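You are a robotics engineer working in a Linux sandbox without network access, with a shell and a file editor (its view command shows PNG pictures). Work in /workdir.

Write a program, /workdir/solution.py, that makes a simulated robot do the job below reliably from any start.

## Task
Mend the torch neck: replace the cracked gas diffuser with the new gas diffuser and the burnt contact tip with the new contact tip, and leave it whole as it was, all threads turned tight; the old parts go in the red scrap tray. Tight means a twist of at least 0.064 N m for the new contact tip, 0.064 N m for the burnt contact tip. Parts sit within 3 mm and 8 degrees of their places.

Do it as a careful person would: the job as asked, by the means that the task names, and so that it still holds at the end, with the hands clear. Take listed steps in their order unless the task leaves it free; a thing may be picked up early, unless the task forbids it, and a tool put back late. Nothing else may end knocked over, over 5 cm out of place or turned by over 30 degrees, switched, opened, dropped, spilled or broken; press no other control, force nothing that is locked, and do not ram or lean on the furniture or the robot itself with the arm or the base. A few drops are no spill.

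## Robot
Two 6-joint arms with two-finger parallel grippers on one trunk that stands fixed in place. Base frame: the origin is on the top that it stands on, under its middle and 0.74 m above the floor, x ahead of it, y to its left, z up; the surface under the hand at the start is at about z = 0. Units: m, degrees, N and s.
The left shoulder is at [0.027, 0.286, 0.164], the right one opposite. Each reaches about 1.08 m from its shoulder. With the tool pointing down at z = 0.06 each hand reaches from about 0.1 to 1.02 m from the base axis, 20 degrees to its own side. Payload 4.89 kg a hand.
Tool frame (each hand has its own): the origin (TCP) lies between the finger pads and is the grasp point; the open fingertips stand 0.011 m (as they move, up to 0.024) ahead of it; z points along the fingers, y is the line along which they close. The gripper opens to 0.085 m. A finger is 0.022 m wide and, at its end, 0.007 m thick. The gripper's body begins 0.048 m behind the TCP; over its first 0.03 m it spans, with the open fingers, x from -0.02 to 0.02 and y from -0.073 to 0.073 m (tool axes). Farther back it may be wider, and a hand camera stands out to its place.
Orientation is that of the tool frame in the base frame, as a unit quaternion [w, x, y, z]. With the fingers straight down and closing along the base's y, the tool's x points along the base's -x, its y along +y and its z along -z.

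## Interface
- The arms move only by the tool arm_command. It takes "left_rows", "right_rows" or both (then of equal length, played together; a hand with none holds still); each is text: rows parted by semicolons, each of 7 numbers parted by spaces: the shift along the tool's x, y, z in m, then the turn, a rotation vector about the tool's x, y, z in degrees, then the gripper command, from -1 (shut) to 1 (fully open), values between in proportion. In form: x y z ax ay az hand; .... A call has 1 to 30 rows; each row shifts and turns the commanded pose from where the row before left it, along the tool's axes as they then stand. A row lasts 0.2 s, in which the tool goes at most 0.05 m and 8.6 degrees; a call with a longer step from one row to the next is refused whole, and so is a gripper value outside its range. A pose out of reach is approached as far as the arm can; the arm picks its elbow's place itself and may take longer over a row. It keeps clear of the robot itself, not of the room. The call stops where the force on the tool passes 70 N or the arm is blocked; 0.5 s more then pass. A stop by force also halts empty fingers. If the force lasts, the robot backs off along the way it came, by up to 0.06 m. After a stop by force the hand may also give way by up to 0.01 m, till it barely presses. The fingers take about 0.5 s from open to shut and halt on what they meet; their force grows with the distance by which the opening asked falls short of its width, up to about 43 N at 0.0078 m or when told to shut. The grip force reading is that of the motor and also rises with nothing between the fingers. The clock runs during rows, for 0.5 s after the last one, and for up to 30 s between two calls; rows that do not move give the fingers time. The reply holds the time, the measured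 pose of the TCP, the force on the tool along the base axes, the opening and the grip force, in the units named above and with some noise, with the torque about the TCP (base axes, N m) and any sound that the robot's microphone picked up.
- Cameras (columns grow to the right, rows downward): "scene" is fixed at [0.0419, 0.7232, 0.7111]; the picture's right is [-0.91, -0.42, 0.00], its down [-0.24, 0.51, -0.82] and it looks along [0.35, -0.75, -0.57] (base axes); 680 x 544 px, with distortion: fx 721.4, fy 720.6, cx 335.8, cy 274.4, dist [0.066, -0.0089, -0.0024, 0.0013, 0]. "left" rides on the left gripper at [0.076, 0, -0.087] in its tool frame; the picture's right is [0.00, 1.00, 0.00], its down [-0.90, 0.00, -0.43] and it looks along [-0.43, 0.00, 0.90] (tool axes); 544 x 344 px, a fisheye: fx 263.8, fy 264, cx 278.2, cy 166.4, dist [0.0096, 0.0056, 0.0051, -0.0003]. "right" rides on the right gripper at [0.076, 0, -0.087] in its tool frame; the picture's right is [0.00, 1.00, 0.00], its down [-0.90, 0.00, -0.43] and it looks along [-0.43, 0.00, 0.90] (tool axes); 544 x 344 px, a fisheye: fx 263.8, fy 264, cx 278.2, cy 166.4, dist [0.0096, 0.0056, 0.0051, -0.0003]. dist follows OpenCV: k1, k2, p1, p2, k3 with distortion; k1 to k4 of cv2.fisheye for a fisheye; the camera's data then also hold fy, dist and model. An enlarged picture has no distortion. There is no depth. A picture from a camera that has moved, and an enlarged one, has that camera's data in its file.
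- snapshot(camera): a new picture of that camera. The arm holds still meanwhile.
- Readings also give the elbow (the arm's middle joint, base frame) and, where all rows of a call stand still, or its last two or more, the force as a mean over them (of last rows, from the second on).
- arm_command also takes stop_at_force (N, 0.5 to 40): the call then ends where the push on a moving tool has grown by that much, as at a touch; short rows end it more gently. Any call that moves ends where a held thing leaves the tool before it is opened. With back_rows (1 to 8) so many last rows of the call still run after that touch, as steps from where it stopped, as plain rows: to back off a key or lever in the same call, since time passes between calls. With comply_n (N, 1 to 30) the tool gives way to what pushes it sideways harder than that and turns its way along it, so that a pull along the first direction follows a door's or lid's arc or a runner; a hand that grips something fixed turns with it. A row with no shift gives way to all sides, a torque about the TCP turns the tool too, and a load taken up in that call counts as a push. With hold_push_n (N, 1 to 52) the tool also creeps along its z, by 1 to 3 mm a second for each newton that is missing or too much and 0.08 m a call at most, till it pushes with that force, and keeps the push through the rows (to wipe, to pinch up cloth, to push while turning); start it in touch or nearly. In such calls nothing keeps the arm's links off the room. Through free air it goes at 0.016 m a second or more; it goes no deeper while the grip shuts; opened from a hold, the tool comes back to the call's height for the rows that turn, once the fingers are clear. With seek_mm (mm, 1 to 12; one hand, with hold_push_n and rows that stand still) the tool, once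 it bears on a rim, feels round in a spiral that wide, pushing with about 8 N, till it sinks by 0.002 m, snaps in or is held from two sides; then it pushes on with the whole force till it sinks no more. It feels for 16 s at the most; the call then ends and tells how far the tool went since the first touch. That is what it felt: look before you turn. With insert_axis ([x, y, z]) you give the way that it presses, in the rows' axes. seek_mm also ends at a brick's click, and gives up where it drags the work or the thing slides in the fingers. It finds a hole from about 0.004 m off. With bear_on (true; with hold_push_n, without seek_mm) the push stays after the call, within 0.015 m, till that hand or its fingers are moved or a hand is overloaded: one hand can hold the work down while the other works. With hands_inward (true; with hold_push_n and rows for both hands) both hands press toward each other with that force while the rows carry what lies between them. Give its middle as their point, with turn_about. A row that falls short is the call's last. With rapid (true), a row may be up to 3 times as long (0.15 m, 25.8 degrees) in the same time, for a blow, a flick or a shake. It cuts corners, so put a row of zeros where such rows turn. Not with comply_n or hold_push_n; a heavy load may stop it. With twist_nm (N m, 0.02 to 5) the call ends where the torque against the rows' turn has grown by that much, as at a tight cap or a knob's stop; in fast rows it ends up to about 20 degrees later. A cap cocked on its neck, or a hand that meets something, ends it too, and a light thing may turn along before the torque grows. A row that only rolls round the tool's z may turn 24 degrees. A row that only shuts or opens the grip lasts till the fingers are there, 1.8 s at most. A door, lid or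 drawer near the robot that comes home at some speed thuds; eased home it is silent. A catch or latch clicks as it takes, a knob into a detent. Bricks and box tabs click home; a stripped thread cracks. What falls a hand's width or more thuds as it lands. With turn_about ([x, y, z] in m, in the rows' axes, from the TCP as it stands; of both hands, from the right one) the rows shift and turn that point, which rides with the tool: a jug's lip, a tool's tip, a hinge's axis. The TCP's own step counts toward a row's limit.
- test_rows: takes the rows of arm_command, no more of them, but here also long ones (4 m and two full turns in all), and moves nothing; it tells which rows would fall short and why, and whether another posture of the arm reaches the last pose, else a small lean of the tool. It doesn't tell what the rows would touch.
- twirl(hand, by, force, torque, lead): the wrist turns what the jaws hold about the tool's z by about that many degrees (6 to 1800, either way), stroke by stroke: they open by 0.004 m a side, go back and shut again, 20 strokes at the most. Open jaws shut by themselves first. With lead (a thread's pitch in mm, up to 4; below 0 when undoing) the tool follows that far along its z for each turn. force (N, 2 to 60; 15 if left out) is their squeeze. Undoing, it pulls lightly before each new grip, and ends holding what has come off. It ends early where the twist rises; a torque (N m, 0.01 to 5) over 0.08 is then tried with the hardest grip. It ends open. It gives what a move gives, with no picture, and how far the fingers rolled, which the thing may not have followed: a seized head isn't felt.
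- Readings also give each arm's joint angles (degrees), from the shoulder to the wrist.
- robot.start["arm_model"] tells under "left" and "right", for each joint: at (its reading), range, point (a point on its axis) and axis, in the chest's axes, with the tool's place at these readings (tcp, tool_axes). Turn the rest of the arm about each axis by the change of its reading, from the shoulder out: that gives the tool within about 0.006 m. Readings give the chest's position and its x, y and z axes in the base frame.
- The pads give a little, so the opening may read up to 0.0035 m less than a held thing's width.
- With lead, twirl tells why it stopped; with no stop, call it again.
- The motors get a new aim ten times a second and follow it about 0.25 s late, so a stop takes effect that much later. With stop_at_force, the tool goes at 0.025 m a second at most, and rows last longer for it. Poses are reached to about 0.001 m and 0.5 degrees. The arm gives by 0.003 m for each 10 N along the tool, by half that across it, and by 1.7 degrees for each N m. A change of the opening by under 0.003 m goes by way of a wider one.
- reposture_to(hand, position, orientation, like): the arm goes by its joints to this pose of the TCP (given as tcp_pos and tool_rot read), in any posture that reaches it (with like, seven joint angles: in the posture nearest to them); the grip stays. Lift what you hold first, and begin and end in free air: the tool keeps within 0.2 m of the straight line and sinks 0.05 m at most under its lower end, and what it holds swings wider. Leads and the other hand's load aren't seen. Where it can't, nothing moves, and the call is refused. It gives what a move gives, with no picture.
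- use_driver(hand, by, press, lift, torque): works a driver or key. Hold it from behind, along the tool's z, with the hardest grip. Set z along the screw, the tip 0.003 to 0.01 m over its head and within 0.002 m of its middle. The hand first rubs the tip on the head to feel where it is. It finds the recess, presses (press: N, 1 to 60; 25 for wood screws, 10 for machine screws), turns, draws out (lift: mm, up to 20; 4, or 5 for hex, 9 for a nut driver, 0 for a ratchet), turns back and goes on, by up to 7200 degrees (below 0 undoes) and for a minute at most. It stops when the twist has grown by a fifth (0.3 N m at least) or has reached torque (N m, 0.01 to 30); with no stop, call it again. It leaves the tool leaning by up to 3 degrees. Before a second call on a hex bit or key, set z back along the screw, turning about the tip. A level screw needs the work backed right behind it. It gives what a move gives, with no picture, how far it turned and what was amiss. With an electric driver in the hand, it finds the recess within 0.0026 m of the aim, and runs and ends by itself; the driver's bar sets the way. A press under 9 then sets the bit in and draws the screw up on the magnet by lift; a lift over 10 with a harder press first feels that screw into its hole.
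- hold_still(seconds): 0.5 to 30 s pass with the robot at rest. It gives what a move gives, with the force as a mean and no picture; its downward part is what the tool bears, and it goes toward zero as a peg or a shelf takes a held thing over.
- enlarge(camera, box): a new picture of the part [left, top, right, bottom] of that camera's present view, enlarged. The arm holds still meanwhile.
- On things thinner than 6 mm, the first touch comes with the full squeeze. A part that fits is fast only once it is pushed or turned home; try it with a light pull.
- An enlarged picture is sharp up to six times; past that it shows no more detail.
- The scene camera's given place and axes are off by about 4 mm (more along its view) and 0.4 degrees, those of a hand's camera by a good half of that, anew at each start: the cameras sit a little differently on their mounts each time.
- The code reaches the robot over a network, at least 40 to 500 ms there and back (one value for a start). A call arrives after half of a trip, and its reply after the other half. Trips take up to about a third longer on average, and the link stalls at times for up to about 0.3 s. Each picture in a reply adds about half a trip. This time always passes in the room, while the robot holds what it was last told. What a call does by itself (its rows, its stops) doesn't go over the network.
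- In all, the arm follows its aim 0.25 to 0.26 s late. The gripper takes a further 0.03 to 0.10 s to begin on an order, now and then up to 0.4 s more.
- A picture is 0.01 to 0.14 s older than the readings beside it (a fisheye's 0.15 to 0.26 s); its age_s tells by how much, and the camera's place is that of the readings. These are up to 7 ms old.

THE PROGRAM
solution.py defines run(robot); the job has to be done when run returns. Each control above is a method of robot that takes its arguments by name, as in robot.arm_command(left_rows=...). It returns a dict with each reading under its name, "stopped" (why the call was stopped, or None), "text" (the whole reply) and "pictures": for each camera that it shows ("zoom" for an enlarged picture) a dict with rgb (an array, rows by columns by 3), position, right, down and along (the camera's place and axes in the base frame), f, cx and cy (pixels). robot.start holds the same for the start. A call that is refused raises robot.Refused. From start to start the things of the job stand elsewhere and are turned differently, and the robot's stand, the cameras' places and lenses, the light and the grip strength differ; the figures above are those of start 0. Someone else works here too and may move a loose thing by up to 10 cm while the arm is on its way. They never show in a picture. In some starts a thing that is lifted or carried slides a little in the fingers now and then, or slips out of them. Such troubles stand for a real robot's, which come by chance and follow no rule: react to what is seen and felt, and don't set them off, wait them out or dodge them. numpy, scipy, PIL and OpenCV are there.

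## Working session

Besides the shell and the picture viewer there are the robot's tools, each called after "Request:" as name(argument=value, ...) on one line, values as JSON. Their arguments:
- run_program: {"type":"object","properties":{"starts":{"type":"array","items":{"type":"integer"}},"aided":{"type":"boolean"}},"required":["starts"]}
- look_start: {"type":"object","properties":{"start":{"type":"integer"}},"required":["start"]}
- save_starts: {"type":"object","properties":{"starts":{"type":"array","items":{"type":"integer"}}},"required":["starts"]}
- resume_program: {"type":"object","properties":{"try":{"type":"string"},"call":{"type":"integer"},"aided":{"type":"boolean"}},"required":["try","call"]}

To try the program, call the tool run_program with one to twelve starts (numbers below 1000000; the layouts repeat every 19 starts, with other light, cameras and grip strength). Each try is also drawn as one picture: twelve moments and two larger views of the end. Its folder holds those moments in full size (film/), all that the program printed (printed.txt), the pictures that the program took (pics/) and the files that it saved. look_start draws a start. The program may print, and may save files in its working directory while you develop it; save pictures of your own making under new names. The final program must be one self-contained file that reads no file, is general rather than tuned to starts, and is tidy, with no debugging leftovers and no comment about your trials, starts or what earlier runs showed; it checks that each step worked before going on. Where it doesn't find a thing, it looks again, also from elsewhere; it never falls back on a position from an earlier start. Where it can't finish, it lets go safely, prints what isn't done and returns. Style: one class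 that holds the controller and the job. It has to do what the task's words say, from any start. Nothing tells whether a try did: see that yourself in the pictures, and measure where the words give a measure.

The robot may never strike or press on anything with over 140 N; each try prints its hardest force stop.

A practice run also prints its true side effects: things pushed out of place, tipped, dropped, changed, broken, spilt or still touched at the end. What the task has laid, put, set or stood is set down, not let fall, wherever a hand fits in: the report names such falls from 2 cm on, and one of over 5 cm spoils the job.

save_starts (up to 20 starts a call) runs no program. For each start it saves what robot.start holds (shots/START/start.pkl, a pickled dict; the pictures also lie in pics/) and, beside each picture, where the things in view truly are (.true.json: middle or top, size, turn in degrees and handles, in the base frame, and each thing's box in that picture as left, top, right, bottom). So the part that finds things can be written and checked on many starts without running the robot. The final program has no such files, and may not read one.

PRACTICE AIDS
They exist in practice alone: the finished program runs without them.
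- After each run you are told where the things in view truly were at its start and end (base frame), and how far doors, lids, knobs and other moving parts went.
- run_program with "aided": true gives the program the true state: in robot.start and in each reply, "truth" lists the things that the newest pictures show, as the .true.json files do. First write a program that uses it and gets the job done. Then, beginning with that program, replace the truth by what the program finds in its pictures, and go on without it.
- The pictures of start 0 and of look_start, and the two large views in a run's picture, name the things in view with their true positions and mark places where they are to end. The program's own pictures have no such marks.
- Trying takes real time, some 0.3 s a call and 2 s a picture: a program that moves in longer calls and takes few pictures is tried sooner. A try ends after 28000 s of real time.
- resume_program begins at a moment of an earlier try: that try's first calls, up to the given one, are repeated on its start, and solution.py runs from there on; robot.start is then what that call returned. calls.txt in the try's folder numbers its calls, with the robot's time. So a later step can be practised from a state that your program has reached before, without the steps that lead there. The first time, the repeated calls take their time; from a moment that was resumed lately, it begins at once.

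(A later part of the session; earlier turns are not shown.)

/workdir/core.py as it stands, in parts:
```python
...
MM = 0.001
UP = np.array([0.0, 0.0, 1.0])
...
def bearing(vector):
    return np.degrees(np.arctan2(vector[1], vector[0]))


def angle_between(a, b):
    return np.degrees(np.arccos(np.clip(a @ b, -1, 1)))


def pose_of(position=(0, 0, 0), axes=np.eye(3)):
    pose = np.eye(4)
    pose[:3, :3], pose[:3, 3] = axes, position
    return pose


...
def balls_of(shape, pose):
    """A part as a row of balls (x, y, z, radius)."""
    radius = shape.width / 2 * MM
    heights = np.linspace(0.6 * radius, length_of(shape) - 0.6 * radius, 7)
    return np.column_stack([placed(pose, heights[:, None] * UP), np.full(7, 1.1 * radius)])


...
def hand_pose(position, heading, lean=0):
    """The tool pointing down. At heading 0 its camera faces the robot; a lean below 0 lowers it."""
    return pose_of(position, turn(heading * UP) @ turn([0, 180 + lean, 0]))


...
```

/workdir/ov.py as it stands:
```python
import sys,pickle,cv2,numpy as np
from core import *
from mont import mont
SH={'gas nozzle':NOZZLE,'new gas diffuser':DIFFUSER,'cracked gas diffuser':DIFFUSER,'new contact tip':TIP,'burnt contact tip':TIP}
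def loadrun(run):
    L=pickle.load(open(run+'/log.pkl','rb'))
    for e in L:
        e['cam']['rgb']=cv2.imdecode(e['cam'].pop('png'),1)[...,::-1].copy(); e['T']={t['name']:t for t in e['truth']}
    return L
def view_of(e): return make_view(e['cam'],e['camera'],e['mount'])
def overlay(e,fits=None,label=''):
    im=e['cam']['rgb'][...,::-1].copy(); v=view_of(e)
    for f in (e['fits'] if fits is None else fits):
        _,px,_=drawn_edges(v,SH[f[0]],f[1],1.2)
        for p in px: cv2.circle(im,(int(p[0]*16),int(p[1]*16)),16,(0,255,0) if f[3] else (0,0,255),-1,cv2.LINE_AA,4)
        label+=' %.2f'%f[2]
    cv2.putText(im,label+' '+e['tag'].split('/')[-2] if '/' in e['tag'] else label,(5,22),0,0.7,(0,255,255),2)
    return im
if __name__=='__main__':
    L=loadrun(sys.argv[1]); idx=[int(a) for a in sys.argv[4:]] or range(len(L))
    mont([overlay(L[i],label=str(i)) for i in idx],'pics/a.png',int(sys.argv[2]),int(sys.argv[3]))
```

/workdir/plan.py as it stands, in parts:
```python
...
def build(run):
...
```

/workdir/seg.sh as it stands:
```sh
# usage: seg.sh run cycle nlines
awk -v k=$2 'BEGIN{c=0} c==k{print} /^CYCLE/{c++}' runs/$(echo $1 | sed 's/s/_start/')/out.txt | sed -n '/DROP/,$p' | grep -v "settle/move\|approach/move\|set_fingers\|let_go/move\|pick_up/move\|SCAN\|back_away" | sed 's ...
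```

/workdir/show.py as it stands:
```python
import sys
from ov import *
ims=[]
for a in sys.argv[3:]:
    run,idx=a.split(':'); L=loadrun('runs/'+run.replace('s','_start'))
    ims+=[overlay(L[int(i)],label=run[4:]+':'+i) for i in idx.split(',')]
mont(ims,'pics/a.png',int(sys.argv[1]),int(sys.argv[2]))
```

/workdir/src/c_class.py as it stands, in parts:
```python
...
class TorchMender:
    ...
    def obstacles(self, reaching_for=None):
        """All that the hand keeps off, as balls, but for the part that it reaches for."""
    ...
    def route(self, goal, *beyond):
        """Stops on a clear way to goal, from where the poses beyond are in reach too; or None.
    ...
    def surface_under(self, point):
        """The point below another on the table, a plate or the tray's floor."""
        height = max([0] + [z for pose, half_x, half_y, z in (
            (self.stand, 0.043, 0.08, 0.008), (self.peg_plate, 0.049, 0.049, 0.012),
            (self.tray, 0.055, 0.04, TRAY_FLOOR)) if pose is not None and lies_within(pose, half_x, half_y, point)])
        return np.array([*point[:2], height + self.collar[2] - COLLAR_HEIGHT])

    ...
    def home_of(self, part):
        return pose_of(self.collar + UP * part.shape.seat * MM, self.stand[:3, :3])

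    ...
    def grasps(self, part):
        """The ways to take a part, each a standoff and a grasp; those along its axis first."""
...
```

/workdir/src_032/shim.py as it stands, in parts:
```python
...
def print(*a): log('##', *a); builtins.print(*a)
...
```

Request:
run_program(starts=[260,261,262,263,264,265,266,270,273,274,277,278], aided=true)

```text
start 260: the program ran to its end; ended at 893 s after 707 calls; force stops 0; side effects: none; picture: runs/033_start260/film.png
truly, at the start (base frame, m): new gas diffuser middle [0.343, 0.128, 0.011], turned -116.0 degrees; new contact tip middle [0.299, 0.056, 0.019], turned -122.0 degrees; gas nozzle middle [0.275, -0.05, 0.152], turned -90.0 degrees; burnt contact tip middle [0.275, -0.05, 0.169], turned -90.0 degrees; red scrap tray top [0.208, -0.29, 0.004], turned -113.0 degrees; leaflet middle [0.516, -0.101, 0.133], turned -92.0 degrees
truly, at the end (base frame, m): new gas diffuser middle [0.161, -0.12, 0.011], turned -106.0 degrees; new contact tip middle [0.161, 0.158, 0.019], turned 0.0 degrees; gas nozzle middle [0.28, 0.259, 0.039], turned -171.0 degrees; cracked gas diffuser middle [0.275, -0.05, 0.146], turned -88.0 degrees; burnt contact tip middle [0.275, -0.05, 0.169], turned -90.0 degrees; red scrap tray top [0.208, -0.29, 0.004], turned -113.0 degrees; red scrap tray middle [0.208, -0.29, 0.013], turned -113.0 degrees; leaflet middle [0.516, -0.101, 0.133], turned -92.0 degrees
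noz:257 tip:130 dif:89 noz:99 tip:128 dif:96
calls 707 pics 100 time 893.0 real 1740

start 261: the program ran to its end; ended at 990 s after 736 calls; force stops 0; side effects: none; picture: runs/033_start261/film.png
truly, at the start (base frame, m): new gas diffuser middle [0.066, 0.163, 0.011], turned -98.0 degrees; new contact tip middle [0.275, 0.309, 0.019], turned -56.0 degrees; gas nozzle middle [0.175, 0.1, 0.152], turned -90.0 degrees; burnt contact tip middle [0.175, 0.1, 0.169], turned -90.0 degrees; red scrap tray top [0.308, 0.104, 0.004], turned 91.0 degrees; leaflet middle [0.519, 0.116, 0.133], turned -104.0 degrees; electrode carton middle [0.59, 0.57, 0.02], turned -86.0 degrees; red scrap tray middle [0.308, 0.104, 0.013], turned 91.0 degrees
truly, at the end (base frame, m): new gas diffuser middle [0.3, 0.239, 0.011], turned 20.0 degrees; new contact tip middle [0.219, -0.101, 0.019], turned 120.0 degrees; gas nozzle middle [0.317, -0.162, 0.039], turned -170.0 degrees; cracked gas diffuser middle [0.175, 0.1, 0.146], turned -92.0 degrees; burnt contact tip middle [0.175, 0.1, 0.169], turned -90.0 degrees; red scrap tray top [0.308, 0.103, 0.004], turned 91.0 degrees; red scrap tray middle [0.308, 0.103, 0.013], turned 91.0 degrees; leaflet middle [0.519, 0.116, 0.133], turned -104.0 degrees; electrode carton middle [0.59, 0.57, 0.02], turned -86.0 degrees
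noz:154 tip:150 dif:125 noz:224 tip:163 dif:84
calls 736 pics 110 time 990.0 real 1865

start 262: the program ran to its end; ended at 2508 s after 2022 calls; force stops 0; side effects: none; picture: runs/033_start262/film.png
truly, at the start (base frame, m): new gas diffuser middle [0.208, 0.181, 0.023], turned 38.0 degrees; new contact tip middle [0.305, 0.082, 0.019], turned -149.0 degrees; gas nozzle middle [0.225, 0.0, 0.152], turned -90.0 degrees; burnt contact tip middle [0.225, 0.0, 0.169], turned -90.0 degrees; red scrap tray top [0.238, -0.224, 0.004], turned -61.0 degrees; leaflet middle [0.534, -0.067, 0.133], turned -108.0 degrees
truly, at the end (base frame, m): new gas diffuser middle [0.225, 0.0, 0.183], turned 152.0 degrees; new contact tip middle [0.338, -0.08, 0.019], turned 60.0 degrees; gas nozzle middle [0.293, 0.072, 0.013], turned -129.0 degrees; cracked gas diffuser middle [0.225, 0.0, 0.146], turned -89.0 degrees; burnt contact tip middle [0.225, 0.0, 0.169], turned -90.0 degrees; red scrap tray top [0.238, -0.224, 0.004], turned -61.0 degrees; red scrap tray middle [0.238, -0.224, 0.013], turned -61.0 degrees; leaflet middle [0.534, -0.067, 0.133], turned -108.0 degrees
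noz:FAIL dif:104 tip:213 dif:153 tip:269 dif:FAIL
calls 2022 pics 426 time 2508.2 real 4872

start 263: the program ran to its end; ended at 999 s after 616 calls; force stops 0; side effects: none; picture: runs/033_start263/film.png
truly, at the start (base frame, m): new gas diffuser middle [0.323, 0.259, 0.011], turned -143.0 degrees; new contact tip middle [0.167, -0.029, 0.019], turned -54.0 degrees; gas nozzle middle [0.275, 0.0, 0.152], turned -90.0 degrees; burnt contact tip middle [0.275, 0.0, 0.169], turned -90.0 degrees; red scrap tray top [0.19, -0.264, 0.004], turned -107.0 degrees; leaflet middle [0.513, 0.023, 0.133], turned -93.0 degrees
truly, at the end (base frame, m): new gas diffuser middle [0.16, 0.038, 0.011], turned -110.0 degrees; new contact tip middle [0.319, -0.203, 0.019], turned 180.0 degrees; gas nozzle middle [0.161, -0.121, 0.039], turned -60.0 degrees; cracked gas diffuser middle [0.275, 0.0, 0.146], turned -83.0 degrees; burnt contact tip middle [0.275, 0.0, 0.169], turned -90.0 degrees; red scrap tray top [0.19, -0.264, 0.004], turned -107.0 degrees; red scrap tray middle [0.19, -0.264, 0.013], turned -107.0 degrees; leaflet middle [0.513, 0.023, 0.133], turned -93.0 degrees
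noz:120 tip:184 dif:193 noz:91 tip:183 dif:113
calls 616 pics 88 time 998.9 real 1770

start 264: the program ran to its end; ended at 923 s after 643 calls; force stops 0; side effects: none; picture: runs/033_start264/film.png
truly, at the start (base frame, m): new gas diffuser middle [0.191, 0.173, 0.011], turned -61.0 degrees; new contact tip middle [0.301, 0.176, 0.019], turned -173.0 degrees; gas nozzle middle [0.275, 0.1, 0.152], turned -90.0 degrees; burnt contact tip middle [0.275, 0.1, 0.169], turned -90.0 degrees; red scrap tray top [0.284, -0.167, 0.004], turned -68.0 degrees; leaflet middle [0.501, 0.155, 0.133], turned -96.0 degrees
truly, at the end (base frame, m): new gas diffuser middle [0.158, 0.082, 0.011], turned 71.0 degrees; new contact tip middle [0.24, -0.08, 0.019], turned -120.0 degrees; gas nozzle middle [0.34, 0.199, 0.039], turned -23.0 degrees; cracked gas diffuser middle [0.275, 0.1, 0.146], turned -91.0 degrees; burnt contact tip middle [0.275, 0.1, 0.169], turned -90.0 degrees; red scrap tray top [0.289, -0.179, 0.004], turned -64.0 degrees; red scrap tray middle [0.289, -0.179, 0.013], turned -64.0 degrees; leaflet middle [0.501, 0.155, 0.133], turned -96.0 degrees
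noz:136 tip:142 dif:138 noz:177 tip:135 dif:105
calls 643 pics 97 time 923.0 real 1693

start 265: the program ran to its end; ended at 1994 s after 1264 calls; force stops 0; side effects: neck nozzle was dropped, not set down; picture: runs/033_start265/film.png
truly, at the start (base frame, m): new gas diffuser middle [0.296, 0.282, 0.023], turned -19.0 degrees; new contact tip middle [0.182, 0.068, 0.019], turned -155.0 degrees; gas nozzle middle [0.275, 0.1, 0.152], turned -90.0 degrees; burnt contact tip middle [0.275, 0.1, 0.169], turned -90.0 degrees; red scrap tray top [0.327, -0.125, 0.004], turned -61.0 degrees; leaflet middle [0.543, 0.046, 0.133], turned -93.0 degrees; red scrap tray middle [0.327, -0.125, 0.013], turned -61.0 degrees
truly, at the end (base frame, m): new gas diffuser middle [0.056, 0.439, 0.009], turned -35.0 degrees; new contact tip middle [0.276, 0.087, 0.014], turned -34.0 degrees; gas nozzle middle [0.198, -0.14, 0.039], turned -140.0 degrees; cracked gas diffuser middle [0.275, 0.1, 0.146], turned -90.0 degrees; burnt contact tip middle [0.275, 0.1, 0.169], turned -90.0 degrees; red scrap tray top [0.327, -0.125, 0.004], turned -61.0 degrees; red scrap tray middle [0.327, -0.125, 0.013], turned -61.0 degrees; leaflet middle [0.543, 0.046, 0.133], turned -93.0 degrees
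noz:166 tip:FAIL noz:163 dif:FAIL noz:208 noz:189
calls 1264 pics 247 time 1993.3 real 3209

start 266: the program ran to its end; ended at 1004 s after 713 calls; force stops 0; side effects: none; picture: runs/033_start266/film.png
truly, at the start (base frame, m): new gas diffuser middle [0.372, 0.123, 0.011], turned 70.0 degrees; new contact tip middle [0.192, -0.014, 0.019], turned -63.0 degrees; gas nozzle middle [0.275, 0.05, 0.152], turned -90.0 degrees; burnt contact tip middle [0.275, 0.05, 0.169], turned -90.0 degrees; red scrap tray top [0.175, -0.141, 0.004], turned -63.0 degrees; leaflet middle [0.576, 0.067, 0.133], turned -107.0 degrees
truly, at the end (base frame, m): new gas diffuser middle [0.159, 0.179, 0.011], turned -128.0 degrees; new contact tip middle [0.32, -0.161, 0.019], turned -119.0 degrees; gas nozzle middle [0.4, 0.12, 0.039], turned 47.0 degrees; burnt contact tip middle [0.275, 0.05, 0.169], turned -90.0 degrees; red scrap tray top [0.175, -0.141, 0.004], turned -63.0 degrees; red scrap tray middle [0.175, -0.141, 0.013], turned -63.0 degrees; leaflet middle [0.576, 0.067, 0.133], turned -107.0 degrees
noz:101 tip:163 dif:146 noz:218 tip:171 dif:112
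calls 713 pics 110 time 1003.9 real 1886

start 270: the program ran to its end; ended at 1564 s after 1010 calls; force stops 0; side effects: neck nozzle on the floor; picture: runs/033_start270/film.png
truly, at the start (base frame, m): new gas diffuser middle [0.25, 0.054, 0.019], turned -6.0 degrees; new contact tip middle [0.197, 0.15, 0.019], turned 133.0 degrees; gas nozzle middle [0.275, 0.05, 0.152], turned -90.0 degrees; burnt contact tip middle [0.275, 0.05, 0.169], turned -90.0 degrees; red scrap tray top [0.162, -0.199, 0.004], turned -80.0 degrees; leaflet middle [0.49, 0.085, 0.133], turned -97.0 degrees
truly, at the end (base frame, m): new gas diffuser middle [0.297, 0.019, 0.019], turned -5.0 degrees; new contact tip middle [0.278, -0.161, 0.019], turned 0.0 degrees; gas nozzle middle [-0.76, -0.061, -0.727], turned -90.0 degrees; cracked gas diffuser middle [0.275, 0.05, 0.146], turned -88.0 degrees; burnt contact tip middle [0.275, 0.05, 0.169], turned -90.0 degrees; red scrap tray top [0.162, -0.199, 0.004], turned -80.0 degrees; red scrap tray middle [0.162, -0.199, 0.013], turned -80.0 degrees; leaflet middle [0.49, 0.085, 0.133], turned -97.0 degrees
noz:178 tip:152 dif:FAIL tip:173 noz:FAIL tip:148
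calls 1010 pics 185 time 1564.2 real 2728

start 273: the program ran to its end; ended at 866 s after 626 calls; force stops 0; side effects: none; picture: runs/033_start273/film.png
truly, at the start (base frame, m): new gas diffuser middle [0.204, 0.135, 0.011], turned 137.0 degrees; new contact tip middle [0.346, -0.016, 0.019], turned 102.0 degrees; gas nozzle middle [0.275, 0.0, 0.152], turned -90.0 degrees; burnt contact tip middle [0.275, 0.0, 0.169], turned -90.0 degrees; red scrap tray top [0.22, -0.206, 0.004], turned -113.0 degrees; leaflet middle [0.539, -0.132, 0.133], turned -70.0 degrees
truly, at the end (base frame, m): new gas diffuser middle [0.341, -0.199, 0.011], turned -69.0 degrees; new contact tip middle [0.366, 0.026, 0.006], turned 6.0 degrees; gas nozzle middle [0.159, 0.16, 0.039], turned 159.0 degrees; cracked gas diffuser middle [0.275, 0.0, 0.146], turned -90.0 degrees; burnt contact tip middle [0.275, 0.0, 0.169], turned -90.0 degrees; red scrap tray top [0.22, -0.206, 0.004], turned -113.0 degrees; red scrap tray middle [0.22, -0.206, 0.013], turned -113.0 degrees; leaflet middle [0.539, -0.132, 0.133], turned -70.0 degrees
noz:158 tip:FAIL noz:172 dif:114 noz:164 dif:89
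calls 626 pics 91 time 865.8 real 1603

start 274: the program ran to its end; ended at 1095 s after 818 calls; force stops 0; side effects: none; picture: runs/033_start274/film.png
truly, at the start (base frame, m): new gas diffuser middle [0.261, 0.148, 0.023], turned -99.0 degrees; new contact tip middle [0.277, 0.067, 0.019], turned 77.0 degrees; gas nozzle middle [0.275, 0.0, 0.152], turned -90.0 degrees; burnt contact tip middle [0.275, 0.0, 0.169], turned -90.0 degrees; red scrap tray top [0.213, -0.243, 0.004], turned -98.0 degrees; leaflet middle [0.572, 0.023, 0.133], turned -109.0 degrees
truly, at the end (base frame, m): new gas diffuser middle [0.289, -0.031, 0.017], turned 142.0 degrees; new contact tip middle [0.401, 0.06, 0.019], turned -120.0 degrees; gas nozzle middle [0.158, -0.1, 0.039], turned 11.0 degrees; cracked gas diffuser middle [0.275, 0.0, 0.146], turned -89.0 degrees; burnt contact tip middle [0.275, 0.0, 0.169], turned -90.0 degrees; red scrap tray top [0.213, -0.243, 0.004], turned -98.0 degrees; leaflet middle [0.572, 0.023, 0.133], turned -109.0 degrees; red scrap tray middle [0.213, -0.243, 0.013], turned -98.0 degrees
noz:300 tip:105 dif:91 noz:298 tip:131 dif:FAIL
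calls 818 pics 119 time 1095.3 real 1979

start 277: the program ran to its end; ended at 719 s after 557 calls; force stops 0; side effects: none; picture: runs/033_start277/film.png
truly, at the start (base frame, m): new gas diffuser middle [0.116, 0.081, 0.011], turned -81.0 degrees; new contact tip middle [0.26, 0.28, 0.019], turned 49.0 degrees; gas nozzle middle [0.225, -0.05, 0.152], turned -90.0 degrees; burnt contact tip middle [0.225, -0.05, 0.169], turned -90.0 degrees; red scrap tray top [0.35, -0.265, 0.004], turned -97.0 degrees; leaflet middle [0.445, 0.072, 0.133], turned -100.0 degrees; red scrap tray middle [0.35, -0.265, 0.013], turned -97.0 degrees
truly, at the end (base frame, m): new gas diffuser middle [0.261, 0.26, 0.011], turned -127.0 degrees; new contact tip middle [0.14, 0.16, 0.019], turned -1.0 degrees; gas nozzle middle [0.161, 0.04, 0.039], turned -67.0 degrees; cracked gas diffuser middle [0.225, -0.05, 0.146], turned -91.0 degrees; burnt contact tip middle [0.225, -0.05, 0.169], turned -90.0 degrees; red scrap tray top [0.35, -0.265, 0.004], turned -97.0 degrees; leaflet middle [0.445, 0.072, 0.133], turned -100.0 degrees; electrode carton middle [0.64, 0.42, 0.02], turned -86.0 degrees
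noz:93 tip:84 dif:147 noz:137 tip:85 dif:87
calls 557 pics 84 time 719.4 real 1366

start 278: the program ran to its end; ended at 1430 s after 1124 calls; force stops 0; side effects: none; picture: runs/033_start278/film.png
truly, at the start (base frame, m): new gas diffuser middle [0.357, 0.124, 0.011], turned 76.0 degrees; new contact tip middle [0.202, -0.008, 0.019], turned 136.0 degrees; gas nozzle middle [0.275, 0.0, 0.152], turned -90.0 degrees; burnt contact tip middle [0.275, 0.0, 0.169], turned -90.0 degrees; red scrap tray top [0.137, -0.166, 0.004], turned -62.0 degrees; leaflet middle [0.605, -0.114, 0.133], turned -78.0 degrees
truly, at the end (base frame, m): new gas diffuser middle [0.159, 0.161, 0.011], turned 31.0 degrees; new contact tip middle [0.038, -0.035, 0.006], turned -21.0 degrees; gas nozzle middle [0.401, 0.199, 0.039], turned -96.0 degrees; cracked gas diffuser middle [0.275, 0.0, 0.146], turned -90.0 degrees; burnt contact tip middle [0.275, 0.0, 0.169], turned -90.0 degrees; red scrap tray top [0.137, -0.166, 0.004], turned -62.0 degrees; red scrap tray middle [0.137, -0.166, 0.013], turned -62.0 degrees
noz:167 tip:FAIL noz:137 dif:122 noz:143 dif:136
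calls 1124 pics 215 time 1430.2 real 2630
```

```bash
cd /workdir; for a in "262 0" "270 2" "274 5" "273 1"; do set -- $a; echo "=== $a"; sh seg.sh 033s$1 $2 200 | grep -v test_rows | cut -c1-130 | head -24; done
```

```text
=== 262 0
DROP nozzle 8 12 [225 -0 359]
## Trouble: the nozzle slipped out of the fingers
   MATCH 13 nozzle FAIL sup [0.31 0.18] [225.6 -0.3 135.9] tilt 0.0 err [-75.4 -82.3 123.9] tilt 90 0.6s
   MATCH 14 nozzle FAIL sup [0.23 0.23] [225.7 -2.6 156.5] tilt 0.0 err [-75.3 -84.6 144.5] tilt 90 0.7s
   MATCH 19 nozzle OK sup [0.63 0.27 0.26 0.25] [301.8 81.6 13.0] tilt 90.0 err [0.8 -0.4 1.0] tilt 90 4.6s
   MATCH 20 nozzle FAIL sup [0.27 0.24 0.26 0.24] [306.6 116.7 12.9] tilt 90.0 err [5.6 34.7 0.9] tilt 90 7.5s
   MATCH 21 nozzle FAIL sup [0.33 0.32 0.32 0.34] [304.2 114.5 12.9] tilt 90.0 err [3.2 32.5 0.9] tilt 90 5.2s
   MATCH 22 nozzle FAIL sup [0.27 0.26 0.24 0.27] [256.3 -191.9 12.9] tilt 90.0 err [-44.7 -273.9 0.9] tilt 90 2.6s
   MATCH 23 nozzle FAIL sup [0.38 0.32 0.37 0.38] [200.8 -224.2 13.0] tilt 90.0 err [-100.2 -306.2 1.0] tilt 90 2.9s
   MATCH 24 nozzle FAIL sup [0.43 0.42 0.36 0.42] [262.4 179.5 12.9] tilt 90.0 err [-38.6 97.5 0.9] tilt 90 3.9s
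   MATCH 29 nozzle OK sup [0.65 0.24 0.66 0.23] [301.8 81.3 13.0] tilt 90.0 err [0.8 -0.7 1.0] tilt 90 4.5s
   MATCH 30 nozzle OK sup [0.63 0.63 0.27 0.27] [301.5 82.0 12.9] tilt 90.0 err [0.5 0.0 0.9] tilt 90 3.7s
   MATCH 31 nozzle FAIL sup [0.41 0.37 0.41 0.41] [306.5 116.7 12.9] tilt 90.0 err [5.5 34.7 0.9] tilt 90 7.3s
   MATCH 32 nozzle FAIL sup [0.33 0.31 0.23 0.25] [257.7 -188.5 12.9] tilt 90.0 err [-43.3 -270.5 0.9] tilt 90 2.8s
   MATCH 33 nozzle FAIL sup [0.13 0.12 0.12 0.11] [43.7 -326.1 12.9] tilt 90.0 err [-257.3 -408.1 0.9] tilt 90 4.5s
   MATCH 34 nozzle FAIL sup [0.36 0.36 0.36 0.31] [262.2 179.3 13.0] tilt 90.0 err [-38.8 97.3 1.0] tilt 90 5.8s
   MATCH 39 nozzle OK sup [0.25 0.26 0.23 0.62] [302.0 81.4 13.0] tilt 90.0 err [1.0 -0.6 1.0] tilt 90 4.1s
   MATCH 40 nozzle FAIL sup [0.26 0.25 0.24 0.26] [306.1 116.8 12.9] tilt 90.0 err [5.1 34.8 0.9] tilt 90 5.5s
   MATCH 41 nozzle FAIL sup [0.34 0.34 0.34 0.32] [304.0 114.4 12.9] tilt 90.0 err [3.0 32.4 0.9] tilt 90 5.0s
   MATCH 42 nozzle FAIL sup [0.39 0.39 0.39 0.33] [262.2 179.3 12.9] tilt 90.0 err [-38.8 97.3 0.9] tilt 90 5.4s
   MATCH 43 nozzle FAIL sup [0.36 0.36 0.32 0.33] [202.9 -223.0 16.9] tilt 90.0 err [-98.1 -305.0 4.9] tilt 90 6.3s
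   MATCH 44 nozzle FAIL sup [0.33 0.35 0.30 0.31] [268.2 -263.3 16.9] tilt 90.0 err [-32.8 -345.3 4.9] tilt 90 2.8s
## Trouble: the nozzle is nowhere to be seen
   MATCH 45 nozzle FAIL sup [0.32 0.17] [225.6 -0.3 135.9] tilt 0.0 err [-75.4 -82.3 123.9] tilt 90 0.6s
=== 270 2
=== 274 5
DROP new diffuser 4 5 [277 -1 278]
## Trouble: the new diffuser slipped out of the fingers
   MATCH 112 new diffuser FAIL sup [0.62 0.62] [275.1 -1.1 146.3] tilt 0.0 err [-13.9 29.9 129.3] tilt 90 0.2s
   MATCH 113 new diffuser FAIL sup [0.61 0.61] [274.8 -1.2 147.0] tilt 0.0 err [-14.2 29.8 130.0] tilt 90 0.2s
   MATCH 118 new diffuser OK sup [0.52 0.52 0.40 0.25] [289.9 -31.9 18.2] tilt 90.0 err [0.9 -0.9 1.2] tilt 90 0.6s
## Trouble: there is no clear way within reach
## Trouble: there is no clear way within reach
## Trouble: there is no clear way within reach
## Trouble: there is no clear way within reach
## Trouble: there is no clear way within reach
CYCLE 5 new diffuser False [0.289, -0.031, 0.017] 90
=== 273 1
DROP new tip 4 5 [344 -16 281]
## Trouble: the new tip slipped out of the fingers
   MATCH 29 new tip FAIL sup [0.57 0.57 0.53 0.54] [274.0 -0.1 169.7] tilt 0.0 err [-92.0 -26.1 163.7] tilt 90 1.3s
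   MATCH 30 new tip FAIL sup [0.47 0.59 0.51 0.54] [273.6 -0.3 169.7] tilt 0.0 err [-92.4 -26.3 163.7] tilt 90 0.8s
   MATCH 35 new tip OK sup [0.63 0.63 0.50 0.30] [364.5 26.3 6.6] tilt 90.0 err [-1.5 0.3 0.6] tilt 90 1.2s
## Trouble: there is no clear way within reach
## Trouble: there is no clear way within reach
## Trouble: there is no clear way within reach
## Trouble: there is no clear way within reach
## Trouble: there is no clear way within reach
CYCLE 1 new tip False [0.366, 0.026, 0.006] 90
```

```bash
cd /workdir; awk -v k=2 'BEGIN{c=0} c==k{print} /^CYCLE/{c++}' runs/033_start270/out.txt | cut -c1-170 | head -24; for a in "262 5" "265 1" "265 3" "278 1"; do set -- $a; echo "=== $a"; sh seg.sh 033s$1 $2 200 | grep -v test_rows | cut -c1-130 | head -12; done; python3 show.py 3 450 033s262:19,20 033s274:118 033s273:35
```

```text
266 431 take/pick_up/set_fingers [280.6 -159.3 77.0] h60 l0 F [0.4 -0.3 0.4] Tz 0.01 w 33.6     
268 435 pick_up/approach/move [280.3 -158.1 240.3] h60 l0 F [0.2 0.8 0.5] Tz 0.00 w 33.6     
269 440 pick_up/approach/move [230.1 69.8 242.0] h-45 l36 F [-0.8 -0.8 -0.6] Tz 0.01 w 33.6     
270 441 pick_up/approach/move [230.5 72.2 59.7] h-45 l36 F [-1.0 -0.3 0.2] Tz -0.05 w 33.6     
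   MATCH 41 new gas diffuser FAIL sup [0.18 0.19 0.17 0.18] [235.1 66.7 18.1] tilt 90.0 tone [-0.54 0.21 -0.84] err [-61.9 47.7 -0.9] tilt 0 0.4s
## Trouble: the new gas diffuser isn't where it was
274 447 back_away/set_fingers [230.3 72.0 60.0] h-45 l36 F [-0.5 0.5 0.0] Tz 0.02 w 43.5     
275 451 back_away/press [214.5 88.8 119.9] h-45 l36 F [0.3 -0.3 0.5] Tz 0.01 w 43.5     
277 452 sight_on_torch/approach/move [214.0 87.0 241.4] h-45 l36 F [-0.1 -0.8 -0.7] Tz 0.00 w 43.5     
278 456 sight_on_torch/approach/move [261.9 28.6 240.6] h60 l25 F [0.7 -0.3 0.2] Tz -0.03 w 43.5     
279 457 sight_on_torch/approach/move [262.4 28.1 200.4] h60 l25 F [0.1 0.2 0.5] Tz -0.04 w 43.5     
   MATCH 42 new gas diffuser FAIL sup [0.66 0.66] [275.1 50.6 146.7] tilt 0.0 tone [0.10 -0.06 -0.82] err [-21.9 31.6 127.7] tilt 0 0.3s
283 461 sight_on_torch/approach/move [263.6 29.0 239.5] h60 l25 F [0.7 0.4 -0.3] Tz -0.03 w 43.5     
284 463 sight_on_torch/approach/move [249.4 50.0 240.5] h0 l25 F [-1.1 0.4 -0.5] Tz -0.02 w 43.5     
285 464 sight_on_torch/approach/move [248.5 50.3 200.1] h0 l25 F [0.6 -0.7 -0.8] Tz 0.01 w 43.5     
   MATCH 43 new gas diffuser FAIL sup [0.60 0.60] [275.5 50.7 146.8] tilt 0.0 tone [0.10 -0.06 -0.81] err [-21.5 31.7 127.8] tilt 0 0.2s
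289 468 survey/approach/move [297.4 -148.8 420.7] h-0 l11 F [0.3 -0.4 0.3] Tz 0.00 w 43.5     
293 474 survey/approach/move [328.1 -140.1 421.2] h90 l12 F [0.5 0.0 -0.7] Tz 0.01 w 43.5     
297 479 survey/approach/move [296.6 148.4 420.8] h0 l12 F [0.0 -0.6 -0.3] Tz 0.01 w 43.5     
301 484 survey/approach/move [327.0 199.3 422.2] h90 l12 F [-0.9 1.0 0.4] Tz 0.03 w 43.5     
   SCAN (0.95, 0.1, -0.6) [162.0 -200.0] 100 0.63
   SCAN (-0.6, 0.6, -0.4) [279.0 241.0] 0 0.81
   SCAN (-0.02, 0.04, 0.45) [396.0 82.0] -6 0.59
305 490 overlook/approach/move [287.0 42.3 243.3] h120 l0 F [0.1 0.8 1.0] Tz 0.01 w 43.5     
=== 262 5
DROP new diffuser 0 5 [356 122 279]
## Trouble: the new diffuser slipped out of the fingers
   MATCH 266 new diffuser FAIL sup [0.62 0.63] [225.5 -0.2 146.6] tilt 0.0 err [0.5 -0.2 -36.4] tilt 0 0.3s
   MATCH 267 new diffuser FAIL sup [0.63 0.63] [225.7 0.5 146.5] tilt 0.0 err [0.7 0.5 -36.5] tilt 0 0.3s
   MATCH 272 new diffuser FAIL sup [0.35 0.29 0.26 0.23] [274.1 91.9 9.9] tilt 90.0 err [49.1 91.9 -173.1] tilt 0 0.8s
   MATCH 273 new diffuser FAIL sup [0.51 0.37 0.23 0.26] [317.8 56.3 9.9] tilt 90.0 err [92.8 56.3 -173.1] tilt 0 0.9s
   MATCH 274 new diffuser FAIL sup [0.37 0.37 0.22 0.27] [265.2 151.1 9.9] tilt 90.0 err [40.2 151.1 -173.1] tilt 0 0.6s
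   MATCH 275 new diffuser FAIL sup [0.37 0.31 0.22 0.24] [263.7 228.3 9.9] tilt 90.0 err [38.7 228.3 -173.1] tilt 0 0.8s
   MATCH 276 new diffuser FAIL sup [0.32 0.32 0.32 0.28] [514.7 150.8 9.9] tilt 90.0 err [289.7 150.8 -173.1] tilt 0 0.8s
   MATCH 277 new diffuser FAIL sup [0.38 0.37 0.26 0.26] [191.5 227.1 9.9] tilt 90.0 err [-33.5 227.1 -173.1] tilt 0 0.6s
   MATCH 282 new diffuser FAIL sup [0.37 0.36 0.33 0.23] [264.4 149.5 9.9] tilt 90.0 err [39.4 149.5 -173.1] tilt 0 0.7s
   MATCH 283 new diffuser FAIL sup [0.33 0.34 0.23 0.22] [273.3 91.7 9.9] tilt 90.0 err [48.3 91.7 -173.1] tilt 0 0.9s
=== 265 1
DROP new tip 3 5 [274 99 280]
## Trouble: the new tip slipped out of the fingers
   MATCH 27 new tip FAIL sup [0.57 0.59 0.59 0.55] [274.7 99.2 170.2] tilt 0.0 err [-1.3 12.2 156.2] tilt 90 2.0s
   MATCH 28 new tip FAIL sup [0.63 0.63 0.51 0.63] [274.7 99.2 170.0] tilt 0.0 err [-1.3 12.2 156.0] tilt 90 0.4s
   MATCH 33 new tip FAIL sup [0.26 0.22 0.20 0.24] [275.0 -90.7 6.9] tilt 90.0 err [-1.0 -177.7 -7.1] tilt 90 2.8s
   MATCH 34 new tip FAIL sup [0.17 0.18 0.17 0.21] [334.1 -55.6 6.9] tilt 90.0 err [58.1 -142.6 -7.1] tilt 90 1.6s
   MATCH 35 new tip FAIL sup [0.21 0.22 0.22 0.20] [279.6 -90.1 6.9] tilt 90.0 err [3.6 -177.1 -7.1] tilt 90 2.7s
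   MATCH 36 new tip FAIL sup [0.26 0.30 0.25 0.31] [341.3 -67.4 6.9] tilt 90.0 err [65.3 -154.4 -7.1] tilt 90 2.2s
   MATCH 41 new tip OK sup [0.54 0.55 0.38 0.41] [275.8 86.6 14.9] tilt 90.0 err [-0.2 -0.4 0.9] tilt 90 1.1s
## Trouble: there is no clear way within reach
## Trouble: there is no clear way within reach
## Trouble: there is no clear way within reach
=== 265 3
DROP new diffuser 0 1 [274 99 280]
## Trouble: the new diffuser slipped out of the fingers
   MATCH 58 new diffuser FAIL sup [0.66 0.66] [274.8 99.2 146.5] tilt 0.0 err [218.8 -339.8 137.5] tilt 90 0.4s
   MATCH 59 new diffuser FAIL sup [0.63 0.63] [274.7 99.1 146.8] tilt 0.0 err [218.7 -339.9 137.8] tilt 90 0.4s
   MATCH 64 new diffuser FAIL sup [0.26 0.21 0.27 0.21] [306.3 127.2 9.9] tilt 90.0 err [250.3 -311.8 0.9] tilt 90 0.3s
   MATCH 65 new diffuser FAIL sup [0.29 0.27 0.27 0.26] [200.7 -142.7 9.9] tilt 90.0 err [144.7 -581.7 0.9] tilt 90 0.7s
   MATCH 66 new diffuser FAIL sup [0.13 0.11 0.16 0.12] [67.8 13.6 9.9] tilt 90.0 err [11.8 -425.4 0.9] tilt 90 0.3s
   MATCH 67 new diffuser FAIL sup [0.24 0.20 0.21 0.17] [313.8 302.8 9.9] tilt 90.0 err [257.8 -136.2 0.9] tilt 90 0.4s
   MATCH 68 new diffuser FAIL sup [0.27 0.22 0.20 0.28] [331.8 -70.2 9.9] tilt 90.0 err [275.8 -509.2 0.9] tilt 90 0.9s
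   MATCH 69 new diffuser FAIL sup [0.41 0.34 0.26 0.22] [314.0 251.4 9.9] tilt 90.0 err [258.0 -187.6 0.9] tilt 90 0.3s
   MATCH 74 new diffuser FAIL sup [0.23 0.18 0.21 0.16] [-39.2 74.1 9.9] tilt 90.0 err [-95.2 -364.9 0.9] tilt 90 0.4s
   MATCH 75 new diffuser FAIL sup [0.36 0.36 0.23 0.27] [313.3 251.1 9.9] tilt 90.0 err [257.3 -187.9 0.9] tilt 90 0.5s
=== 278 1
DROP new tip 1 5 [202 -10 279]
## Trouble: the new tip slipped out of the fingers
   MATCH 30 new tip FAIL sup [0.60 0.60 0.60 0.60] [275.6 -0.5 170.3] tilt 0.0 err [86.6 -21.5 164.3] tilt 90 0.7s
   MATCH 31 new tip FAIL sup [0.66 0.66 0.66 0.66] [275.6 -0.5 170.3] tilt 0.0 err [86.6 -21.5 164.3] tilt 90 0.8s
   MATCH 36 new tip OK sup [0.58 0.55 0.49 0.46] [189.8 20.4 7.8] tilt 90.0 err [0.8 -0.6 1.8] tilt 90 1.1s
   MATCH 37 new tip OK sup [0.71 0.71 0.65 0.36] [189.1 20.7 7.7] tilt 90.0 err [0.1 -0.3 1.7] tilt 90 1.8s
229 316 pick_up/reach_round/press [184.3 29.2 28.4] h127 l45 F[0.0 -0.8 0.1] w 26.7     
   MATCH 38 new tip FAIL sup [0.28 0.36 0.35 0.27] [180.5 31.8 34.2] tilt 96.9 err [0.5 -0.2 2.2] tilt 90 1.0s
   HOLD new tip False [-7.3 0.0 21.8] -> [-7.3 0.0 21.8] skew 44.6
## Trouble: the new tip slipped out of the fingers
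   MATCH 39 new tip FAIL sup [0.60 0.60 0.60 0.60] [275.6 -0.5 170.3] tilt 0.0 err [237.6 34.5 164.3] tilt 90 0.7s
   MATCH 40 new tip FAIL sup [0.65 0.65 0.65 0.64] [275.6 -0.5 170.5] tilt 0.0 err [237.6 34.5 164.5] tilt 90 1.8s
```

View /workdir/pics/a.png

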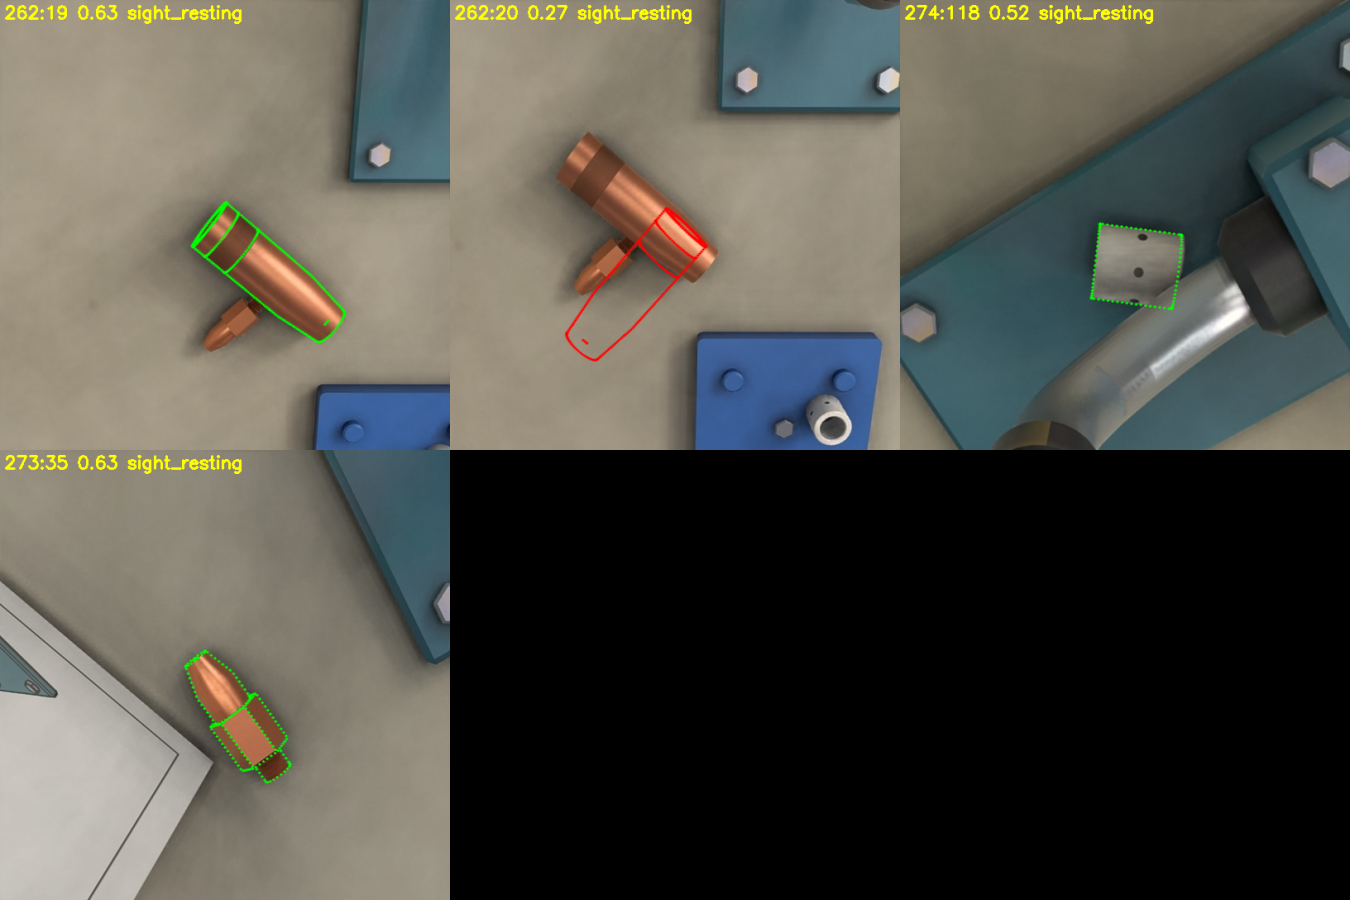

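```bash
cd /workdir; awk -v k=2 'BEGIN{c=0} c==k{print} /^CYCLE/{c++}' runs/033_start270/out.txt | grep -v "survey/\|SCAN\|sight_on_torch/\|back_away" | cut -c1-170 | sed -n 9,40p
```

```text
305 490 overlook/approach/move [287.0 42.3 243.3] h120 l0 F [0.1 0.8 1.0] Tz 0.01 w 43.5     
   MATCH 48 new gas diffuser OK sup [0.75 0.30 0.29 0.29] [297.1 18.8 19.6] tilt 0.0 tone [-0.02 0.04 -0.10] err [0.1 -0.2 0.6] tilt 0 1.2s
308 494 take/pick_up/set_fingers [286.7 42.3 243.2] h120 l0 F [-0.4 0.3 0.3] Tz 0.00 w 33.7     
## Trouble: there is no clear way within reach
312 504 take/pick_up/set_fingers [287.0 38.5 304.2] h120 l0 F [-0.5 -0.1 -0.2] Tz 0.01 w 33.6     
## Trouble: there is no clear way within reach
315 511 take/pick_up/set_fingers [287.0 38.5 304.2] h120 l0 F [0.1 0.3 -0.6] Tz -0.02 w 33.5     
## Trouble: there is no clear way within reach
318 518 take/pick_up/set_fingers [287.0 38.5 304.2] h120 l0 F [-0.6 0.1 1.2] Tz 0.01 w 33.6     
## Trouble: there is no clear way within reach
321 525 take/pick_up/set_fingers [287.0 38.5 304.2] h120 l0 F [0.3 0.6 -0.8] Tz 0.00 w 33.8     
## Trouble: there is no clear way within reach
CYCLE 2 new gas diffuser False [0.297, 0.019, 0.019] 0
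```

```bash
cd /workdir; cat > t16.py <<'E'
from plan import *
import sys
run=sys.argv[1]; m=build(run)
for p in (m.old_tip,m.old_diffuser): p.pose=m.home_of(p)
m.new_tip.pose=m.new_diffuser.pose=None
if sys.argv[2]!='nozzle':
    m.old_tip.pose=m.old_diffuser.pose=None
p=getattr(m,sys.argv[2]); m.aim=hand_pose([0.3,0.0,0.3],60); m.tool=lambda:m.aim; m.state=dict(m.state,right_gripper_width=0.033)
print('collar',m.collar,'leaflet',m.leaflet[:2,3],bearing(m.leaflet[:3,0]))
ob=m.obstacles(p)
for dx in range(130,-131,-13):
    row=''
    for dy in range(130,-151,-13):
        pt=m.surface_under(m.collar+[dx*MM,dy*MM,0]); p.pose=pose_of(pt)
        b=balls_of(p.shape,p.pose); o=ob[ob[:,2]+ob[:,3]>pt[2]+0.002]
        if (cdist(b[:,:3],o[:,:3])-o[:,3]-b[:,3:]).min()<0: row+='  #'; continue
        G=m.grasps(p); g=next((g for g in G[:12] if m.route(*g)),None)
        row+='  X' if not G else '  r' if g is None else ' %2.0f'%angle_between(-UP,g[1][:3,2]) if angle_between(-UP,g[1][:3,2])>1 else '  .'
    print('%4d'%dx,row,flush=True)
E
export OMP_NUM_THREADS=1 OPENBLAS_NUM_THREADS=1; (time python3 t16.py runs/033_start270 new_diffuser) > m1.txt 2>&1 & python3 t16.py runs/033_start270 new_tip > m2.txt 2>&1; wait; cat m1.txt m2.txt
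```

```text
Still running in the background as job /tmp/bash_jobs.1000/61340c03d8ad (pid 8639).
```

```bash
cd /workdir; cat m1.txt m2.txt
```

```text
collar [0.3 0.1 0.1] leaflet [0.4 0.1] -6.000000000000001
 130   #  #  #  #  #  #  #  #  #  #  #  #  #  #  #  #  #  #  #  #  #  X
 117   #  #  #  #  #  #  #  #  #  #  #  #  #  #  #  #  #  #  #  #  #  #
 104   .  .  .  .  . 12 12 12  X  #  #  #  #  #  #  #  #  #  #  #  #  #
  91   .  .  .  .  .  .  .  .  .  .  X 12 12  .  . 12 12  #  #  #  #  #
  78   .  .  .  .  .  .  .  .  .  .  .  .  .  .  .  .  .  .  .  .  .  .
  65   .  .  .  .  .  .  .  .  . 12 12  .  .  .  .  .  .  .  .  .  .  .
  52   .  .  .  .  .  .  . 12 24  X  X  X 24 12  .  .  .  . 12  .  .  .
  39   .  .  .  .  .  . 12  #  # 48 48 24 24 24 24 24  X  X  #  # 24  .
  26   .  .  .  .  .  . 24  #  #  # 48  X  X  X  X  #  #  #  #  # 24  .
  13   .  .  .  .  . 12 24 24 36 48 48  X  #  #  #  #  #  #  #  #  # 12
   0   .  .  .  .  . 12 24 24 36 48 48  #  #  #  #  #  #  #  #  #  # 12
 -13   .  .  .  .  .  . 24 24 48 36 36 48  #  #  #  #  #  #  #  #  # 12
 -26   .  .  .  .  .  . 24  #  #  # 36 24 24  X  X  #  #  #  #  # 24  .
 -39   .  .  .  .  .  . 12  #  # 24 24 24 24 24 24 24  X  X  #  # 24  .
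 -52   .  .  .  .  .  .  . 12 24 12 12 12 12 12 12 12 12 12 12 12  .  .
 -65   .  .  .  .  .  .  .  .  . 12 12 12  .  .  .  .  .  .  .  .  .  .
 -78   .  .  .  .  .  .  .  .  .  .  .  .  .  .  .  .  .  .  .  .  .  .
 -91   .  .  .  .  .  .  .  .  .  .  .  .  .  .  .  .  .  .  .  .  .  .
collar [0.3 0.1 0.1] leaflet [0.4 0.1] -6.000000000000001
 130   #  #  #  #  #  #  #  #  #  #  #  #  #  #  #  #  #  #  #  #  #  #
 117   X  #  #  #  #  #  #  #  #  #  #  #  #  #  #  #  #  #  #  #  #  #
 104   .  .  .  .  .  .  .  .  X  X  #  #  #  #  #  #  #  #  #  #  #  #
  91   .  .  .  .  .  .  .  . 24 24  X  X  X  .  .  .  .  . 12  #  #  #
  78   .  .  .  .  .  .  .  .  .  .  .  .  .  .  .  .  .  .  .  .  .  .
  65   .  .  .  .  .  .  .  .  . 12 12 12  .  .  .  .  .  .  .  .  .  .
  52   .  .  .  .  .  .  . 12  X  X  X  X  X 12  .  .  .  .  .  .  .  .
  39  24  .  .  .  .  . 24 12  #  X 36 36  X 12  X  X  X  X  #  X  .  .
  26  36  .  .  .  .  . 24  #  #  X  X  X  X  X  X  #  #  #  #  # 24  .
  13   X  .  .  .  . 12 12 24 36 48 48  #  #  #  #  #  #  #  #  #  # 12
   0  24  .  .  .  . 12 24 24 36 36  #  #  #  #  #  #  #  #  #  #  # 36
 -13  24  .  .  .  . 12 12 24 48 36 48  #  #  #  #  #  #  #  #  #  # 12
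 -26  36  .  .  .  .  . 12  #  # 24 24 24  X  X  X  #  #  #  #  # 24  .
 -39   .  .  .  .  .  . 12 12  # 24 24 24 24 24  X  X  X  X  #  X  .  .
 -52   .  .  .  .  .  .  . 12 12 12 12 12 12 12  .  .  .  .  .  .  .  .
 -65   .  .  .  .  .  .  .  .  . 12 12 12  .  .  .  .  .  .  .  .  .  .
 -78   .  .  .  .  .  .  .  .  .  .  .  .  .  .  .  .  .  .  .  .  .  .
 -91   .  .  .  .  .  .  .  .  .  .  .  .  .  .  .  .  .  .  .  .  .  .
-104   .  .  .  .  .  .  .  .  .  .  .  .  .  .  .  .  .  .  .  .  .  .
-117   .  .  .  .  .  .  .  .  .  .  .  .  .  .  .  .  .  .  .  .  .  .
-130   .  .  .  .  .  .  .  .  .  .  .  .  .  .  .  .  .  .  .  .  .  .
```

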